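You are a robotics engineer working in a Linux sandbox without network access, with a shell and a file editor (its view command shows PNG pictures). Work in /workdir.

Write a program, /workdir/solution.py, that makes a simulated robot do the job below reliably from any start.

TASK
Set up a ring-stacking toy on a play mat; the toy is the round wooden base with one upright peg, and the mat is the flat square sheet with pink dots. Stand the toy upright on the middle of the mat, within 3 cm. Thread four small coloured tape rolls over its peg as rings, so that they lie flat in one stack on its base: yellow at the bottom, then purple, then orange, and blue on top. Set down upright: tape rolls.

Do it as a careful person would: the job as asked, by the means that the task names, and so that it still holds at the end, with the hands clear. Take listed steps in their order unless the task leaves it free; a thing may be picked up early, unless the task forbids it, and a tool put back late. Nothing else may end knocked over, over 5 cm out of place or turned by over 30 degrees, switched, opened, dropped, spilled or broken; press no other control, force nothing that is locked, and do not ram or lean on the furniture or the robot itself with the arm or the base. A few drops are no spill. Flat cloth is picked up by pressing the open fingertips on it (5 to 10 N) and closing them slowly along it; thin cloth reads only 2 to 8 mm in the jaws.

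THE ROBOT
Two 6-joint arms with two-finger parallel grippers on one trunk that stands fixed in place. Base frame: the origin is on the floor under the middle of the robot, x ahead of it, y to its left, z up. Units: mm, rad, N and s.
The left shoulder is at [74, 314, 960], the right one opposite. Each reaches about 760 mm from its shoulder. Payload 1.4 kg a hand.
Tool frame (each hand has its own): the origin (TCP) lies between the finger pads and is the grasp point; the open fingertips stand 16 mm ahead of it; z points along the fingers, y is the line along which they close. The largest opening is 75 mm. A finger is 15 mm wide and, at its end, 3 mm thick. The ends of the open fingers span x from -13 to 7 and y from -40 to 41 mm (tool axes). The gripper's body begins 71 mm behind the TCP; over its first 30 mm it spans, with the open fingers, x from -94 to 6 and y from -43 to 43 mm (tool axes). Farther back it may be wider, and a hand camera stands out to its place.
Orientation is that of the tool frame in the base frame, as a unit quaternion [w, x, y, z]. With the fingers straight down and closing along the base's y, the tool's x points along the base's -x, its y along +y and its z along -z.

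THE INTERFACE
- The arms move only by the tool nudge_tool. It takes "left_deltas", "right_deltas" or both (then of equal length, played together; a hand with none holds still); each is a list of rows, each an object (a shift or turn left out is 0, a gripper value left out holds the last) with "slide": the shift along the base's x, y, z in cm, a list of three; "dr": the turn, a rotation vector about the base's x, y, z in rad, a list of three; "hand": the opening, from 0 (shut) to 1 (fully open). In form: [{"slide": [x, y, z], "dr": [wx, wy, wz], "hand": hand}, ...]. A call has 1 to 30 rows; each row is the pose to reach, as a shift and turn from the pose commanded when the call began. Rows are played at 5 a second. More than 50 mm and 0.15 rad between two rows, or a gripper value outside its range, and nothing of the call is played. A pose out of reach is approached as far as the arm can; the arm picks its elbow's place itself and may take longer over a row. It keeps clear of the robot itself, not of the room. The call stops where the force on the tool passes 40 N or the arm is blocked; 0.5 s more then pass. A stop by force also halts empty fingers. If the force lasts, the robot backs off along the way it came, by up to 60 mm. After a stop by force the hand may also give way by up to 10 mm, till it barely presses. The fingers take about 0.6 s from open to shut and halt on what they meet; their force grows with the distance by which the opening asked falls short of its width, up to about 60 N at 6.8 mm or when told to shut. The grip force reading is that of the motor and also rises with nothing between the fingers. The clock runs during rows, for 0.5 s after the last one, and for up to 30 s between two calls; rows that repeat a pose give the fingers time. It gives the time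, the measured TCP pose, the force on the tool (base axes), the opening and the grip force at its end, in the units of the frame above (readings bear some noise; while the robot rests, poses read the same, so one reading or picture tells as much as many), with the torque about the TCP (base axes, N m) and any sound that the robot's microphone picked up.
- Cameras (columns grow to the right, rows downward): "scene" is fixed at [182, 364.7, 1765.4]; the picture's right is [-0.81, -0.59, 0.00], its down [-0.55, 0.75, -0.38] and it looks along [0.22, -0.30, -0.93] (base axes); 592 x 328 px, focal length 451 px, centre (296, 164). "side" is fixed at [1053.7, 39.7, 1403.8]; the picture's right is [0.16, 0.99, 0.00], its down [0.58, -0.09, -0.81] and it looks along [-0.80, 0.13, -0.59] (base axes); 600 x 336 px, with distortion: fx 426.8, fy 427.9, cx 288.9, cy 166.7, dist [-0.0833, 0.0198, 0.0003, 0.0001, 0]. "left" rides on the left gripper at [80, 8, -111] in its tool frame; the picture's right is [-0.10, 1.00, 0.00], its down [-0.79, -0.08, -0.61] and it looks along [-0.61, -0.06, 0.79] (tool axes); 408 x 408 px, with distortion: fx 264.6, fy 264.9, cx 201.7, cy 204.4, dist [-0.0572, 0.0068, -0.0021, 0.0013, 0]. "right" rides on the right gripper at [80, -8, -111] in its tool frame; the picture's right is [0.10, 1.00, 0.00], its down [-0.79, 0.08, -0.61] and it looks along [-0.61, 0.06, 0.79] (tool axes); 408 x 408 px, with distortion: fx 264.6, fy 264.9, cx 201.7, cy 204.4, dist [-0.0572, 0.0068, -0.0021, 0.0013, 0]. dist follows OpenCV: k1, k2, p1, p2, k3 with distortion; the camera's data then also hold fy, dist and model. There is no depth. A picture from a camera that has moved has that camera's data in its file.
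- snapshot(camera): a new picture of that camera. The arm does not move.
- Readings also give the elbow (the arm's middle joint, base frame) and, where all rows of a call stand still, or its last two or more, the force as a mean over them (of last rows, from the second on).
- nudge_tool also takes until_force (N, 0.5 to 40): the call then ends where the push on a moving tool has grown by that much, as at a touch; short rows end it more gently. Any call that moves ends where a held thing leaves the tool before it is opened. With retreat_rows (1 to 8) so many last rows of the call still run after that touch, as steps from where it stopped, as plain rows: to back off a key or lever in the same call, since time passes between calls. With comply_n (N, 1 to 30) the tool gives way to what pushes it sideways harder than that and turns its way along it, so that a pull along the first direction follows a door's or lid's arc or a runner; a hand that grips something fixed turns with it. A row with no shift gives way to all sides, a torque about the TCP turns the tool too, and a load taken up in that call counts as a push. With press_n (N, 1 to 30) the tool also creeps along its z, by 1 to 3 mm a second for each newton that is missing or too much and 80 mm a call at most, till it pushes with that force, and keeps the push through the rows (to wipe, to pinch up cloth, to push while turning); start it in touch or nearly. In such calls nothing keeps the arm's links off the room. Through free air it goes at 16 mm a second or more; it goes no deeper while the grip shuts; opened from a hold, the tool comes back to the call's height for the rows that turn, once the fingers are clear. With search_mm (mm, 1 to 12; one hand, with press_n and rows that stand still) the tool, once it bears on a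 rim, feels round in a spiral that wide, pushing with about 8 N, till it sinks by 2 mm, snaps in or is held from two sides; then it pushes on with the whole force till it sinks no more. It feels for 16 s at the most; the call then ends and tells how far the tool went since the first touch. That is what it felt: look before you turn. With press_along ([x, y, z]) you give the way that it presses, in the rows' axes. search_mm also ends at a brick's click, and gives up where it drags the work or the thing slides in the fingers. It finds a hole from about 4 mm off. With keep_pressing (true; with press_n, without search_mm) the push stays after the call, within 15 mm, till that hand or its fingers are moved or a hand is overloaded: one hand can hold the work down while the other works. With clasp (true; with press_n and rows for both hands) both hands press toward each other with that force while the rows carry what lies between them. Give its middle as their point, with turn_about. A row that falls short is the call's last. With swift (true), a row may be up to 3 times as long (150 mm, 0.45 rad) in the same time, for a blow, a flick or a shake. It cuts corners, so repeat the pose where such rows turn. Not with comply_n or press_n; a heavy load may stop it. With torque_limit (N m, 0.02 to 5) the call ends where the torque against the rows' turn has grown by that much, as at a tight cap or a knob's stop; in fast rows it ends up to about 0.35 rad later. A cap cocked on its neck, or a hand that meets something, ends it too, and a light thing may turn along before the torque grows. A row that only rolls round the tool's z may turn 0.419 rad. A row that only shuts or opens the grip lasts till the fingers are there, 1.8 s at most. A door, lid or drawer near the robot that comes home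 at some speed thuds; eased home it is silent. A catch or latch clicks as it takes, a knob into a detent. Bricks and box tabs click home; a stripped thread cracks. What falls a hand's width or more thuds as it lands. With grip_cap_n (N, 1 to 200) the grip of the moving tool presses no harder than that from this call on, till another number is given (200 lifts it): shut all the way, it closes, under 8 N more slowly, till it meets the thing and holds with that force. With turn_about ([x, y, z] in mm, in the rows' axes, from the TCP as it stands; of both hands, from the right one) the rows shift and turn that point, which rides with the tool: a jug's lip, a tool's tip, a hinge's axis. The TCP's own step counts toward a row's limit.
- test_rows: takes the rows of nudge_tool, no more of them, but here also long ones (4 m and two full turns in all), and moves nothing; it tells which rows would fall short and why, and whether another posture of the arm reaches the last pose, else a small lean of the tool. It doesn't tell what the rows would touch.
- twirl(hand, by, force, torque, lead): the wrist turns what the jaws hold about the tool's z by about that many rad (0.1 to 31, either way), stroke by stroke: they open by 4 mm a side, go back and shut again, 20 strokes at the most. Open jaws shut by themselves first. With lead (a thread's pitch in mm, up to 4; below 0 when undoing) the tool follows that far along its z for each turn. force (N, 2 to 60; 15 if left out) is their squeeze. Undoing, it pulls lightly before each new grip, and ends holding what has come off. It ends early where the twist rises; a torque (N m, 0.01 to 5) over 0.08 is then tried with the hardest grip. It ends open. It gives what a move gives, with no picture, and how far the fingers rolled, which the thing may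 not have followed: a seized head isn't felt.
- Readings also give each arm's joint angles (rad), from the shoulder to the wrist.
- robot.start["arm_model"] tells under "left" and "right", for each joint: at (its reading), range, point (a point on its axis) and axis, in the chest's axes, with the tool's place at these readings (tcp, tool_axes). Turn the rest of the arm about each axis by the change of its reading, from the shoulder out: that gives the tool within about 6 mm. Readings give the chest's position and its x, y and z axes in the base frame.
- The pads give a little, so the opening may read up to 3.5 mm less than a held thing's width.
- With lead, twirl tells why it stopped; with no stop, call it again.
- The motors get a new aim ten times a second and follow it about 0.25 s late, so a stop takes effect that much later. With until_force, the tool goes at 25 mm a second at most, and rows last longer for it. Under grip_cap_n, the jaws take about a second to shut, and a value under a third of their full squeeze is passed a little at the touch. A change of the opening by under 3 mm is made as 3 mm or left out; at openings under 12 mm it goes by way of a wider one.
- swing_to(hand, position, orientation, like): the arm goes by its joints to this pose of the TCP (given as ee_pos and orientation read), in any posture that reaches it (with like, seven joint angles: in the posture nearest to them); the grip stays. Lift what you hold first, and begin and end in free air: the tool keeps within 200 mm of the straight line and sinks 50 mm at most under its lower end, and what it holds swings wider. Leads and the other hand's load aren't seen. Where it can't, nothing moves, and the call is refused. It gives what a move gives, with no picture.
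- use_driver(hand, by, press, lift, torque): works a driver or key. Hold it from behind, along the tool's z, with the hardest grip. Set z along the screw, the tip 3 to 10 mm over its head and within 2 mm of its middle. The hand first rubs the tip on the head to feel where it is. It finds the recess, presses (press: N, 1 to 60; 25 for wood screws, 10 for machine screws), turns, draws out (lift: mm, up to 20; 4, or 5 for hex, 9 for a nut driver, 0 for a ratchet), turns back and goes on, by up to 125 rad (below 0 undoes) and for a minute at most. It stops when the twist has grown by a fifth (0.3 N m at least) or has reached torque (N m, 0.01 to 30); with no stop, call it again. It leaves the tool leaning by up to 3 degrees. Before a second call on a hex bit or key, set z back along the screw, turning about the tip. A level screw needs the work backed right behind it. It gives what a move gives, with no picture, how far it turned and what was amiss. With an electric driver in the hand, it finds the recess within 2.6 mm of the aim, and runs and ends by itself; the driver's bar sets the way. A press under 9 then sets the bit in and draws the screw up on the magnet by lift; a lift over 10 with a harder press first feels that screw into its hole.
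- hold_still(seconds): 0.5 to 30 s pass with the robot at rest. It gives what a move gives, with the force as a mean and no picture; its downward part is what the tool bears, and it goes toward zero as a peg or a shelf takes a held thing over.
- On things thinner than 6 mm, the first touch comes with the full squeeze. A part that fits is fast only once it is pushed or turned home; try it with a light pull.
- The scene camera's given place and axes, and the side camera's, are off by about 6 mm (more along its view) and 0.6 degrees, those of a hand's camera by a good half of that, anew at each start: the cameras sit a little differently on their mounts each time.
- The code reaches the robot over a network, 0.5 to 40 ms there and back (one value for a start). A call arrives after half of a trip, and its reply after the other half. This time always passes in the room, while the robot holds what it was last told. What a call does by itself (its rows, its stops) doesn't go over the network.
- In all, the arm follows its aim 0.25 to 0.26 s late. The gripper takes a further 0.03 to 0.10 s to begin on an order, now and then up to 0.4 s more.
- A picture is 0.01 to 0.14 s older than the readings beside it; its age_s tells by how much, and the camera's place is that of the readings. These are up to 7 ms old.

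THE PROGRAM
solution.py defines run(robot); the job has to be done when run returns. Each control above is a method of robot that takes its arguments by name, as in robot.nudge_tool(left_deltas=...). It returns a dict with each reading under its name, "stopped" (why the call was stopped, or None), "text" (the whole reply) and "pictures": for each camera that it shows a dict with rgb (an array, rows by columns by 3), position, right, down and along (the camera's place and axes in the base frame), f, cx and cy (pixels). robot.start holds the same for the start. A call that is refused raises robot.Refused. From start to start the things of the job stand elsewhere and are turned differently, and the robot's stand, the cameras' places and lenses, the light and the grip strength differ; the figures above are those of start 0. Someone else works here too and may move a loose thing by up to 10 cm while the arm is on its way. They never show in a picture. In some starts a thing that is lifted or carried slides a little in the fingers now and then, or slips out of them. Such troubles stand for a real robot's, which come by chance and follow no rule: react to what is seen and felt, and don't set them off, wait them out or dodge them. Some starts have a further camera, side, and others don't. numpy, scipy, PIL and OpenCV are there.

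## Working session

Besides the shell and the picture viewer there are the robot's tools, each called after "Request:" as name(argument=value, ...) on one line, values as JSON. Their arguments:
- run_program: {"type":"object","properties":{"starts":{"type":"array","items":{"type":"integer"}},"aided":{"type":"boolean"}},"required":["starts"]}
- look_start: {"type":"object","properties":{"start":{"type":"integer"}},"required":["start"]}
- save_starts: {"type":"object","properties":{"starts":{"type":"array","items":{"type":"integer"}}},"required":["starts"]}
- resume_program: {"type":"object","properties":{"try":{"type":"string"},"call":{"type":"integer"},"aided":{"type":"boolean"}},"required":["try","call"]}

Start 0 reads:
clock: 0.0
left_ee_pos: [215.4, 508.0, 1009.2]
left_orientation: [-0.001, -0.002, 1.0, 0.004]
left_force: [-0.1, -0.4, -0.3]
left_wrist_torque: [0.06, 0.04, -0.01]
left_opening: 74.9
left_grip_force: 0.0
left_joint angles: [-0.805, 0.061, 0.0, 1.648, 1.429, 1.578, -0.801]
left_elbow: [84.9, 326.2, 1224.0]
right_ee_pos: [266.0, -64.2, 1010.7]
right_orientation: [0.003, 0.0, 1.0, 0.0]
right_force: [-0.5, -0.4, 0.1]
right_wrist_torque: [-0.01, 0.0, 0.03]
right_opening: 74.9
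right_grip_force: 0.1
right_joint angles: [0.757, 0.281, 0.0, 1.381, 1.475, 1.574, 0.757]
right_elbow: [128.0, -235.9, 1213.9]
chest position: [0.0, -0.0, 960.1]
chest axes: [[1.0, -0.0002, 0.0], [0.0002, 1.0, 0.0], [0.0, 0.0, 1.0]]
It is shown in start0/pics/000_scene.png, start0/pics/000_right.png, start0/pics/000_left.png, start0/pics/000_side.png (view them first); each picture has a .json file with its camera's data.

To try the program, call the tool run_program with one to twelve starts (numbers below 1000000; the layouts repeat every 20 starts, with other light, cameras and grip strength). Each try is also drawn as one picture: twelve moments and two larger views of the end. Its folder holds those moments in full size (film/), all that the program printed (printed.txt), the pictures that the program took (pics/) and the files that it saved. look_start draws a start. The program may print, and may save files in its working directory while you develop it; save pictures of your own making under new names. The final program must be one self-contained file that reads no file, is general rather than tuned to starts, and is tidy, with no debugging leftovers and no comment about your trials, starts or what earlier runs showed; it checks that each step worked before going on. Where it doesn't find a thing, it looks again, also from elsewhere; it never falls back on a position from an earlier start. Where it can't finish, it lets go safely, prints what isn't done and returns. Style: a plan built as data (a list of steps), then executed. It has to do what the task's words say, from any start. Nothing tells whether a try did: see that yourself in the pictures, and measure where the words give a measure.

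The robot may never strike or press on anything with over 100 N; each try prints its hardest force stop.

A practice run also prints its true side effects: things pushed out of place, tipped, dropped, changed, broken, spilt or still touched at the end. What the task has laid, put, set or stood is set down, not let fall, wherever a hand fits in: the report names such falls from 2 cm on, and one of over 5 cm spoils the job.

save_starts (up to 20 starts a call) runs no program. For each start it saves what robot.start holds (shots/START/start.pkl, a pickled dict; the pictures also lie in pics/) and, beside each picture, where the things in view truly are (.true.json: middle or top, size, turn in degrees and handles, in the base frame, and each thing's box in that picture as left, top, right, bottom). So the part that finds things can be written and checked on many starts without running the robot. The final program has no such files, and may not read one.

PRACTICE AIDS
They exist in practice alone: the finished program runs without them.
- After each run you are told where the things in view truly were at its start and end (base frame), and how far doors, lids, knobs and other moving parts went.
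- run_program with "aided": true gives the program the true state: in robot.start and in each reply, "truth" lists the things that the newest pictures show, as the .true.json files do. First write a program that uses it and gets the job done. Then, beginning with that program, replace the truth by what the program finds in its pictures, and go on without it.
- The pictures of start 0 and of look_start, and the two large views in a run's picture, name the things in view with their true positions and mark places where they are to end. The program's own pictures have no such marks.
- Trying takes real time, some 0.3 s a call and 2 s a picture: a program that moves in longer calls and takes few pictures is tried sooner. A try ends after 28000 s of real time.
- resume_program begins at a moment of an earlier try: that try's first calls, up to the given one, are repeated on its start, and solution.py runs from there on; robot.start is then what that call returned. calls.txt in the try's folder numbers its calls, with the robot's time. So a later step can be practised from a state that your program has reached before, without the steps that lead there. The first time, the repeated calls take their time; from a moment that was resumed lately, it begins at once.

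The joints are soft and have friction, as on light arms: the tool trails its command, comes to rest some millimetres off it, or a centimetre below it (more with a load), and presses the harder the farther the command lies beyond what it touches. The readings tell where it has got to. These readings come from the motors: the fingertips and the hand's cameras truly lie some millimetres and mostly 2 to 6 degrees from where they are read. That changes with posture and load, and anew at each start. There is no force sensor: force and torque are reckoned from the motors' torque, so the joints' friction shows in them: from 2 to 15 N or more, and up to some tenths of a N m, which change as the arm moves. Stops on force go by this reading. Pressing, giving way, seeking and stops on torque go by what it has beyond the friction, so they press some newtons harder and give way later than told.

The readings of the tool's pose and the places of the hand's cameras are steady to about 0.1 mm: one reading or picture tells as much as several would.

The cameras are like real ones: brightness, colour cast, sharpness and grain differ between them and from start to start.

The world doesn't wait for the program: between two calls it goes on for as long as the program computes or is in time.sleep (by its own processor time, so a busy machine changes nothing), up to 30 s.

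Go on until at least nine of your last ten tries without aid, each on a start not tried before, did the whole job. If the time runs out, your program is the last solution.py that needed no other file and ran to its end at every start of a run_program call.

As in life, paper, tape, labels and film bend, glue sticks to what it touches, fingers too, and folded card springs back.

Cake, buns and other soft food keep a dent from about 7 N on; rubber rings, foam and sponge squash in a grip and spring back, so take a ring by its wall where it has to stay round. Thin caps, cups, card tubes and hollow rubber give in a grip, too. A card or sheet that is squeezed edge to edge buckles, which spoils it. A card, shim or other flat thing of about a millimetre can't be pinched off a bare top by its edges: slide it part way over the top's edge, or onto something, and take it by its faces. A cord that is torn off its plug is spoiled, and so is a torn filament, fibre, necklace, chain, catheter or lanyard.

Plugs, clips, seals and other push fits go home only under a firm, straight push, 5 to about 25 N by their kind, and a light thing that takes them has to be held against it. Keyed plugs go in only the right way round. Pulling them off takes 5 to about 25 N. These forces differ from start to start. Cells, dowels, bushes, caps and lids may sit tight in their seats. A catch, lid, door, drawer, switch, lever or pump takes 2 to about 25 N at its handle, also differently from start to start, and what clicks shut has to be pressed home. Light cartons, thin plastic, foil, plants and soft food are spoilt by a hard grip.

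```bash
cd /workdir; ls -laR . | head -50; for f in start0/pics/*.json; do echo $f; cat $f; echo; done; nproc; free -g; python3 -c "import cv2, scipy, numpy; print(cv2.__version__, scipy.__version__, numpy.__version__)"
```

```text
.:
total 16
drwxr-xr-x  4 agent agent 4096 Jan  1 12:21 .
drwxr-xr-x 22 root  root  4096 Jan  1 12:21 ..
drwxr-xr-x  2 agent agent 4096 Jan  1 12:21 pics
drwxr-xr-x  3 agent agent 4096 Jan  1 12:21 start0

./pics:
total 8
drwxr-xr-x 2 agent agent 4096 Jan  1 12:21 .
drwxr-xr-x 4 agent agent 4096 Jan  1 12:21 ..

./start0:
total 12
drwxr-xr-x 3 agent agent 4096 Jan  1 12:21 .
drwxr-xr-x 4 agent agent 4096 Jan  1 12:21 ..
drwxr-xr-x 2 agent agent 4096 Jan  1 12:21 pics

./start0/pics:
total 948
drwxr-xr-x 2 agent agent   4096 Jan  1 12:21 .
drwxr-xr-x 3 agent agent   4096 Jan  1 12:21 ..
-rw-r--r-- 1 agent agent    276 Jan  1  1970 000_left.json
-rw-r--r-- 1 agent agent 188615 Jan  1  1970 000_left.png
-rw-r--r-- 1 agent agent    276 Jan  1  1970 000_right.json
-rw-r--r-- 1 agent agent 229204 Jan  1  1970 000_right.png
-rw-r--r-- 1 agent agent    196 Jan  1  1970 000_scene.json
-rw-r--r-- 1 agent agent 251886 Jan  1  1970 000_scene.png
-rw-r--r-- 1 agent agent    272 Jan  1  1970 000_side.json
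-rw-r--r-- 1 agent agent 270033 Jan  1  1970 000_side.png
start0/pics/000_left.json
{"position": [133.6, 514.9, 1119.4], "right": [0.0935, 0.9956, 0.0074], "down": [0.7886, -0.0786, 0.6098], "along": [0.6077, -0.0512, -0.7925], "f": 264.6, "cx": 201.7, "cy": 204.4, "fy": 264.9, "dist": [-0.0572, 0.0068, -0.0021, 0.0013, 0], "model": "radial", "age_s": 0.017}
start0/pics/000_right.json
{"position": [184.6, -73.0, 1121.6], "right": [-0.0986, 0.9951, -0.0007], "down": [0.7836, 0.0781, 0.6164], "along": [0.6134, 0.0602, -0.7875], "f": 264.6, "cx": 201.7, "cy": 204.4, "fy": 264.9, "dist": [-0.0572, 0.0068, -0.0021, 0.0013, 0], "model": "radial", "age_s": 0.028}
start0/pics/000_scene.json
{"position": [182.0, 364.7, 1765.4], "right": [-0.8078, -0.5895, 0.0], "down": [-0.5461, 0.7484, -0.3764], "along": [0.2219, -0.304, -0.9265], "f": 450.6, "cx": 296.0, "cy": 164.0, "age_s": 0.072}
start0/pics/000_side.json
{"position": [1053.7, 39.7, 1403.8], "right": [0.1564, 0.9877, 0.0], "down": [0.5818, -0.0921, -0.8081], "along": [-0.7982, 0.1264, -0.589], "f": 426.8, "cx": 288.9, "cy": 166.7, "fy": 427.9, "dist": [-0.0833, 0.0198, 0.0003, 0.0001, 0], "model": "radial", "age_s": 0.113}
2
               total        used        free      shared  buff/cache   available
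Mem:               3           0           3           0           0           3
Swap:              0           0           0
4.12.0 1.16.1 2.3.5
```

View /workdir/start0/pics/000_scene.png

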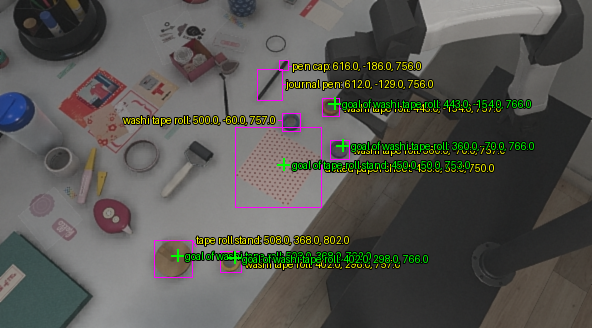

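View /workdir/start0/pics/000_right.png

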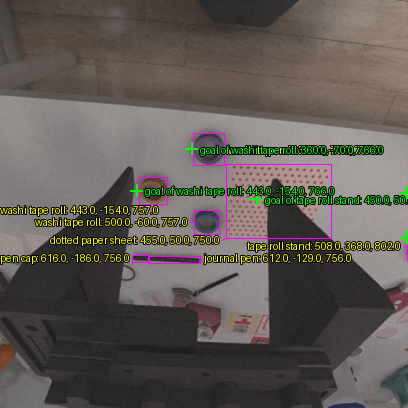

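View /workdir/start0/pics/000_left.png

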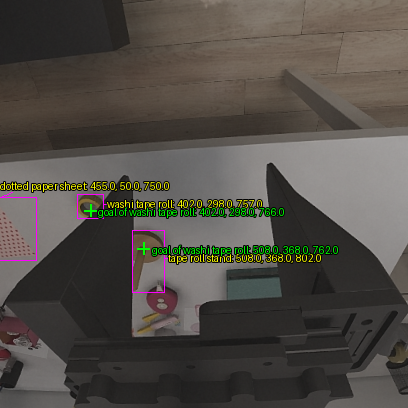

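View /workdir/start0/pics/000_side.png

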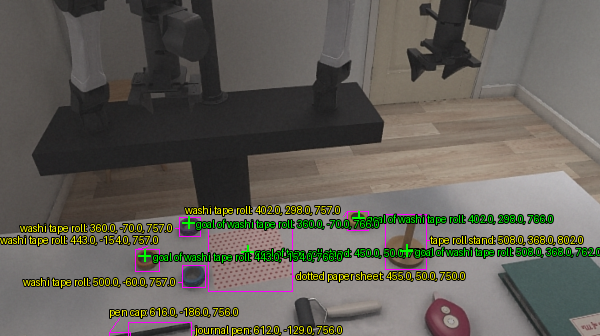

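Request:
save_starts(starts=[0,1,2,3,4,5,6,7,8,9,10,11,12,13,14,15,16,17,18,19])

```text
shots/0: start.pkl, pics/000_scene.true.json, pics/000_right.true.json, pics/000_left.true.json, pics/000_side.true.json
shots/1: start.pkl, pics/000_scene.true.json, pics/000_right.true.json, pics/000_left.true.json, pics/000_side.true.json
shots/2: start.pkl, pics/000_scene.true.json, pics/000_right.true.json, pics/000_left.true.json, pics/000_side.true.json
shots/3: start.pkl, pics/000_scene.true.json, pics/000_right.true.json, pics/000_left.true.json, pics/000_side.true.json
shots/4: start.pkl, pics/000_scene.true.json, pics/000_right.true.json, pics/000_left.true.json, pics/000_side.true.json
shots/5: start.pkl, pics/000_scene.true.json, pics/000_right.true.json, pics/000_left.true.json, pics/000_side.true.json
shots/6: start.pkl, pics/000_scene.true.json, pics/000_right.true.json, pics/000_left.true.json, pics/000_side.true.json
shots/7: start.pkl, pics/000_scene.true.json, pics/000_right.true.json, pics/000_left.true.json, pics/000_side.true.json
shots/8: start.pkl, pics/000_scene.true.json, pics/000_right.true.json, pics/000_left.true.json, pics/000_side.true.json
shots/9: start.pkl, pics/000_scene.true.json, pics/000_right.true.json, pics/000_left.true.json, pics/000_side.true.json
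shots/10: start.pkl, pics/000_scene.true.json, pics/000_right.true.json, pics/000_left.true.json, pics/000_side.true.json
shots/11: start.pkl, pics/000_scene.true.json, pics/000_right.true.json, pics/000_left.true.json, pics/000_side.true.json
shots/12: start.pkl, pics/000_scene.true.json, pics/000_right.true.json, pics/000_left.true.json, pics/000_side.true.json
shots/13: start.pkl, pics/000_scene.true.json, pics/000_right.true.json, pics/000_left.true.json, pics/000_side.true.json
shots/14: start.pkl, pics/000_scene.true.json, pics/000_right.true.json, pics/000_left.true.json, pics/000_side.true.json
shots/15: start.pkl, pics/000_scene.true.json, pics/000_right.true.json, pics/000_left.true.json, pics/000_side.true.json
shots/16: start.pkl, pics/000_scene.true.json, pics/000_right.true.json, pics/000_left.true.json, pics/000_side.true.json
shots/17: start.pkl, pics/000_scene.true.json, pics/000_right.true.json, pics/000_left.true.json, pics/000_side.true.json
shots/18: start.pkl, pics/000_scene.true.json, pics/000_right.true.json, pics/000_left.true.json, pics/000_side.true.json
shots/19: start.pkl, pics/000_scene.true.json, pics/000_right.true.json, pics/000_left.true.json, pics/000_side.true.json
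```

```bash
cd /workdir; ls -R shots/0; for f in shots/0/pics/*.true.json; do echo $f; cat $f; echo; done; python3 -c "
import pickle
d=pickle.load(open('shots/0/start.pkl','rb'))
for k,v in d.items():
    if k=='pictures':
        for c,p in v.items():
            print(c,{kk:(vv.shape if kk=='rgb' else vv) for kk,vv in p.items()})
    else: print(k,v)
"
```

```text
shots/0:
pics
start.pkl

shots/0/pics:
000_left.json
000_left.png
000_left.true.json
000_right.json
000_right.png
000_right.true.json
000_scene.json
000_scene.png
000_scene.true.json
000_side.json
000_side.png
000_side.true.json
shots/0/pics/000_left.true.json
{"time_s": 0.0, "things": [{"name": "tape roll stand", "centre": [508.0, 368.0, 802.0], "size": [80.0, 80.0, 104.0], "yaw": -64.0, "tilt": 0, "foot_top_z": [750.0, 854.0], "box": [132, 230, 164, 292]}, {"name": "dotted paper sheet", "centre": [455.0, 50.0, 750.0], "corners": [[536.0, -21.0, 750.0], [526.0, 131.0, 750.0], [374.0, 120.0, 750.0], [384.0, -31.0, 750.0]], "top_z": 750.0, "own_corners": [[374.0, 120.0, 750.0], [384.0, -31.0, 750.0], [536.0, -21.0, 750.0], [526.0, 131.0, 750.0]], "lies_open": 1.0, "box": [-11, 197, 36, 260]}, {"name": "washi tape roll", "centre": [402.0, 298.0, 757.0], "size": [44.0, 44.0, 15.0], "yaw": 172.0, "tilt": 0, "foot_top_z": [750.0, 765.0], "box": [77, 194, 103, 218]}, {"name": "peg of the tape roll stand", "top": [508.0, 368.0, 762.0], "size": [58.0, 58.0], "yaw": -64.0}, {"name": "washi tape roll", "centre": [360.0, -70.0, 757.0], "size": [44.0, 44.0, 15.0], "yaw": 108.0, "tilt": 0, "foot_top_z": [750.0, 765.0]}, {"name": "washi tape roll", "centre": [443.0, -154.0, 757.0], "size": [44.0, 44.0, 15.0], "yaw": -76.0, "tilt": 0, "foot_top_z": [750.0, 765.0]}, {"name": "washi tape roll", "centre": [500.0, -60.0, 757.0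], "size": [44.0, 44.0, 15.0], "yaw": 100.0, "tilt": 0, "foot_top_z": [750.0, 765.0]}, {"name": "journal pen", "centre": [612.0, -129.0, 756.0], "size": [10.0, 10.0, 128.0], "yaw": 2.0, "tilt": 89, "foot_top_z": [748.0, 763.0]}, {"name": "pen cap", "centre": [616.0, -186.0, 756.0], "size": [13.0, 13.0, 33.0], "yaw": 2.0, "tilt": 89, "foot_top_z": [747.0, 765.0]}]}
shots/0/pics/000_right.true.json
{"time_s": 0.0, "things": [{"name": "tape roll stand", "centre": [508.0, 368.0, 802.0], "size": [80.0, 80.0, 104.0], "yaw": -64.0, "tilt": 0, "foot_top_z": [750.0, 854.0], "box": [407, 237, 415, 260]}, {"name": "dotted paper sheet", "centre": [455.0, 50.0, 750.0], "corners": [[536.0, -21.0, 750.0], [526.0, 131.0, 750.0], [374.0, 120.0, 750.0], [384.0, -31.0, 750.0]], "top_z": 750.0, "own_corners": [[374.0, 120.0, 750.0], [384.0, -31.0, 750.0], [536.0, -21.0, 750.0], [526.0, 131.0, 750.0]], "lies_open": 1.0, "box": [226, 164, 331, 238]}, {"name": "washi tape roll", "centre": [402.0, 298.0, 757.0], "size": [44.0, 44.0, 15.0], "yaw": 172.0, "tilt": 0, "foot_top_z": [750.0, 765.0]}, {"name": "peg of the tape roll stand", "top": [508.0, 368.0, 762.0], "size": [58.0, 58.0], "yaw": -64.0}, {"name": "washi tape roll", "centre": [360.0, -70.0, 757.0], "size": [44.0, 44.0, 15.0], "yaw": 108.0, "tilt": 0, "foot_top_z": [750.0, 765.0], "box": [193, 133, 224, 165]}, {"name": "washi tape roll", "centre": [443.0, -154.0, 757.0], "size": [44.0, 44.0, 15.0], "yaw": -76.0, "tilt": 0, "foot_top_z": [750.0, 765.0], "box": [139, 177, 167, 204]}, {"name": "washi tape roll", "centre": [500.0, -60.0, 757.0], "size": [44.0, 44.0, 15.0], "yaw": 100.0, "tilt": 0, "foot_top_z": [750.0, 765.0], "box": [194, 210, 219, 234]}, {"name": "journal pen", "centre": [612.0, -129.0, 756.0], "size": [10.0, 10.0, 128.0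], "yaw": 2.0, "tilt": 89, "foot_top_z": [748.0, 763.0], "box": [148, 256, 200, 263]}, {"name": "pen cap", "centre": [616.0, -186.0, 756.0], "size": [13.0, 13.0, 33.0], "yaw": 2.0, "tilt": 89, "foot_top_z": [747.0, 765.0], "box": [132, 255, 149, 262]}]}
shots/0/pics/000_scene.true.json
{"time_s": 0.0, "things": [{"name": "tape roll stand", "centre": [508.0, 368.0, 802.0], "size": [80.0, 80.0, 104.0], "yaw": -64.0, "tilt": 0, "foot_top_z": [750.0, 854.0], "box": [154, 240, 192, 277]}, {"name": "dotted paper sheet", "centre": [455.0, 50.0, 750.0], "corners": [[536.0, -21.0, 750.0], [526.0, 131.0, 750.0], [374.0, 120.0, 750.0], [384.0, -31.0, 750.0]], "top_z": 750.0, "own_corners": [[374.0, 120.0, 750.0], [384.0, -31.0, 750.0], [536.0, -21.0, 750.0], [526.0, 131.0, 750.0]], "lies_open": 1.0, "box": [235, 127, 321, 207]}, {"name": "washi tape roll", "centre": [402.0, 298.0, 757.0], "size": [44.0, 44.0, 15.0], "yaw": 172.0, "tilt": 0, "foot_top_z": [750.0, 765.0], "box": [220, 251, 241, 272]}, {"name": "peg of the tape roll stand", "top": [508.0, 368.0, 762.0], "size": [58.0, 58.0], "yaw": -64.0}, {"name": "washi tape roll", "centre": [360.0, -70.0, 757.0], "size": [44.0, 44.0, 15.0], "yaw": 108.0, "tilt": 0, "foot_top_z": [750.0, 765.0], "box": [330, 140, 349, 159]}, {"name": "washi tape roll", "centre": [443.0, -154.0, 757.0], "size": [44.0, 44.0, 15.0], "yaw": -76.0, "tilt": 0, "foot_top_z": [750.0, 765.0], "box": [322, 98, 339, 116]}, {"name": "washi tape roll", "centre": [500.0, -60.0, 757.0], "size": [44.0, 44.0, 15.0], "yaw": 100.0, "tilt": 0, "foot_top_z": [750.0, 765.0], "box": [282, 113, 300, 131]}, {"name": "journal pen", "centre": [612.0, -129.0, 756.0], "size": [10.0, 10.0, 128.0], "yaw": 2.0, "tilt": 89, "foot_top_z": [748.0, 763.0], "box": [257, 69, 282, 100]},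 {"name": "pen cap", "centre": [616.0, -186.0, 756.0], "size": [13.0, 13.0, 33.0], "yaw": 2.0, "tilt": 89, "foot_top_z": [747.0, 765.0], "box": [279, 60, 288, 70]}]}
shots/0/pics/000_side.true.json
{"time_s": 0.0, "things": [{"name": "tape roll stand", "centre": [508.0, 368.0, 802.0], "size": [80.0, 80.0, 104.0], "yaw": -64.0, "tilt": 0, "foot_top_z": [750.0, 854.0], "box": [385, 214, 426, 269]}, {"name": "dotted paper sheet", "centre": [455.0, 50.0, 750.0], "corners": [[536.0, -21.0, 750.0], [526.0, 131.0, 750.0], [374.0, 120.0, 750.0], [384.0, -31.0, 750.0]], "top_z": 750.0, "own_corners": [[374.0, 120.0, 750.0], [384.0, -31.0, 750.0], [536.0, -21.0, 750.0], [526.0, 131.0, 750.0]], "lies_open": 1.0, "box": [208, 223, 292, 291]}, {"name": "washi tape roll", "centre": [402.0, 298.0, 757.0], "size": [44.0, 44.0, 15.0], "yaw": 172.0, "tilt": 0, "foot_top_z": [750.0, 765.0], "box": [347, 211, 368, 230]}, {"name": "peg of the tape roll stand", "top": [508.0, 368.0, 762.0], "size": [58.0, 58.0], "yaw": -64.0}, {"name": "washi tape roll", "centre": [360.0, -70.0, 757.0], "size": [44.0, 44.0, 15.0], "yaw": 108.0, "tilt": 0, "foot_top_z": [750.0, 765.0], "box": [179, 217, 200, 236]}, {"name": "washi tape roll", "centre": [443.0, -154.0, 757.0], "size": [44.0, 44.0, 15.0], "yaw": -76.0, "tilt": 0, "foot_top_z": [750.0, 765.0], "box": [135, 249, 159, 271]}, {"name": "washi tape roll", "centre": [500.0, -60.0, 757.0], "size": [44.0, 44.0, 15.0], "yaw": 100.0, "tilt": 0, "foot_top_z": [750.0, 765.0], "box": [182, 265, 205, 287]}, {"name": "journal pen", "centre": [612.0, -129.0, 756.0], "size": [10.0, 10.0, 128.0], "yaw": 2.0, "tilt": 89, "foot_top_z": [748.0, 763.0], "box": [128, 322, 191, 341]}, {"name": "pen cap", "centre": [616.0, -186.0, 756.0], "size": [13.0, 13.0, 33.0], "yaw":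 2.0, "tilt": 89, "foot_top_z": [747.0, 765.0], "box": [109, 332, 130, 344]}]}
stopped None
text clock: 0.0
left_ee_pos: [215.4, 508.0, 1009.2]
left_orientation: [-0.001, -0.002, 1.0, 0.004]
left_force: [-0.1, -0.4, -0.3]
left_wrist_torque: [0.06, 0.04, -0.01]
left_opening: 74.9
left_grip_force: 0.0
left_joint angles: [-0.805, 0.061, 0.0, 1.648, 1.429, 1.578, -0.801]
left_elbow: [84.9, 326.2, 1224.0]
right_ee_pos: [266.0, -64.2, 1010.7]
right_orientation: [0.003, 0.0, 1.0, 0.0]
right_force: [-0.5, -0.4, 0.1]
right_wrist_torque: [-0.01, 0.0, 0.03]
right_opening: 74.9
right_grip_force: 0.1
right_joint angles: [0.757, 0.281, 0.0, 1.381, 1.475, 1.574, 0.757]
right_elbow: [128.0, -235.9, 1213.9]
chest position: [0.0, -0.0, 960.1]
chest axes: [[1.0, -0.0002, 0.0], [0.0002, 1.0, 0.0], [0.0, 0.0, 1.0]]
clock 0.0
left_ee_pos [215.4, 508.0, 1009.2]
left_orientation [-0.001, -0.002, 1.0, 0.004]
left_force [-0.1, -0.4, -0.3]
left_wrist_torque [0.06, 0.04, -0.01]
left_opening 74.9
left_grip_force 0.0
left_joint angles [-0.805, 0.061, 0.0, 1.648, 1.429, 1.578, -0.801]
left_elbow [84.9, 326.2, 1224.0]
right_ee_pos [266.0, -64.2, 1010.7]
right_orientation [0.003, 0.0, 1.0, 0.0]
right_force [-0.5, -0.4, 0.1]
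right_wrist_torque [-0.01, 0.0, 0.03]
right_opening 74.9
right_grip_force 0.1
right_joint angles [0.757, 0.281, 0.0, 1.381, 1.475, 1.574, 0.757]
right_elbow [128.0, -235.9, 1213.9]
chest position [0.0, -0.0, 960.1]
chest axes [[1.0, -0.0002, 0.0], [0.0002, 1.0, 0.0], [0.0, 0.0, 1.0]]
scene {'position': array([ 182. ,  364.7, 1765.4]), 'right': array([-0.8078, -0.5895,  0.    ]), 'down': array([-0.5461,  0.7484, -0.3764]), 'along': array([ 0.2219, -0.304 , -0.9265]), 'f': 450.6, 'cx': 296.0, 'cy': 164.0, 'age_s': 0.072, 'rgb': (328, 592, 3)}
right {'position': array([ 184.6,  -73. , 1121.6]), 'right': array([-9.860e-02,  9.951e-01, -7.000e-04]), 'down': array([0.7836, 0.0781, 0.6164]), 'along': array([ 0.6134,  0.0602, -0.7875]), 'f': 264.6, 'cx': 201.7, 'cy': 204.4, 'fy': 264.9, 'dist': array([-0.0572,  0.0068, -0.0021,  0.0013,  0.    ]), 'model': 'radial', 'age_s': 0.028, 'rgb': (408, 408, 3)}
left {'position': array([ 133.6,  514.9, 1119.4]), 'right': array([0.0935, 0.9956, 0.0074]), 'down': array([ 0.7886, -0.0786,  0.6098]), 'along': array([ 0.6077, -0.0512, -0.7925]), 'f': 264.6, 'cx': 201.7, 'cy': 204.4, 'fy': 264.9, 'dist': array([-0.0572,  0.0068, -0.0021,  0.0013,  0.    ]), 'model': 'radial', 'age_s': 0.017, 'rgb': (408, 408, 3)}
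side {'position': array([1053.7,   39.7, 1403.8]), 'right': array([0.1564, 0.9877, 0.    ]), 'down': array([ 0.5818, -0.0921, -0.8081]), 'along': array([-0.7982,  0.1264, -0.589 ]), 'f': 426.8, 'cx': 288.9, 'cy': 166.7, 'fy': 427.9, 'dist': array([-0.0833,  0.0198,  0.0003,  0.0001,  0.    ]), 'model': 'radial', 'age_s': 0.113, 'rgb': (336, 600, 3)}
arm_model {'left': {'at': [-0.8039, 0.06039, 0.0, 1.64742, 1.42873, 1.57743, -0.80041], 'range': [[-2.58309, 3.01942], [-1.53589, 2.05949], [0.0, 0.0], [0.03491, 3.05433], [-1.53589, 1.53589], [0.03491, 3.10669], [-2.05949, 2.05949]], 'point': [[60.0, 300.0, -40.9], [73.9, 314.4, 0.0], [73.9, 314.4, 0.0], [85.0, 325.9, 263.5], [259.1, 506.5, 289.5], [286.7, 535.3, 215.7], [259.3, 507.1, 180.2]], 'axis': [[0.0, 0.0, -1.0], [-0.72, 0.6939, 0.0], [0.0, 0.0, 0.0], [-0.72, 0.6939, 0.0], [-0.72, 0.6939, 0.0], [0.6939, 0.72, 0.005], [0.0013, -0.0083, 1.0]], 'slides': [False, False, False, False, False, False, False], 'tcp': [215.1, 508.0, 49.2], 'tool_axes': [[-1.0, -0.0034, 0.0013], [-0.0034, 1.0, 0.0083], [-0.0013, 0.0083, -1.0]]}, 'right': {'at': [0.75817, 0.28065, 0.0, 1.3809, 1.47533, 1.57499, 0.75747], 'range': [[-2.58309, 3.01942], [-1.53589, 2.05949], [0.0, 0.0], [0.03491, 3.05433], [-1.53589, 1.53589], [0.03491, 3.10669], [-2.05949, 2.05949]], 'point': [[60.0, -300.0, -40.9], [74.5, -286.2, 0.0], [74.5, -286.2, 0.0], [127.6, -235.9, 253.7], [308.7, -64.4, 291.2], [337.7, -37.1, 217.4], [309.2, -64.2, 181.9]], 'axis': [[0.0, 0.0, 1.0], [-0.6876, 0.7261, 0.0], [0.0, 0.0, 0.0], [-0.6876, 0.7261, 0.0], [-0.6876, 0.7261, 0.0], [-0.7261, -0.6876, -0.0046], [0.0062, 0.0002, -1.0]], 'slides': [False, False, False, False, False, False, False], 'tcp': [266.0, -64.2, 50.6], 'tool_axes': [[-1.0, -0.0006, -0.0062], [-0.0006, 1.0, 0.0002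], [0.0062, 0.0002, -1.0]]}}
```

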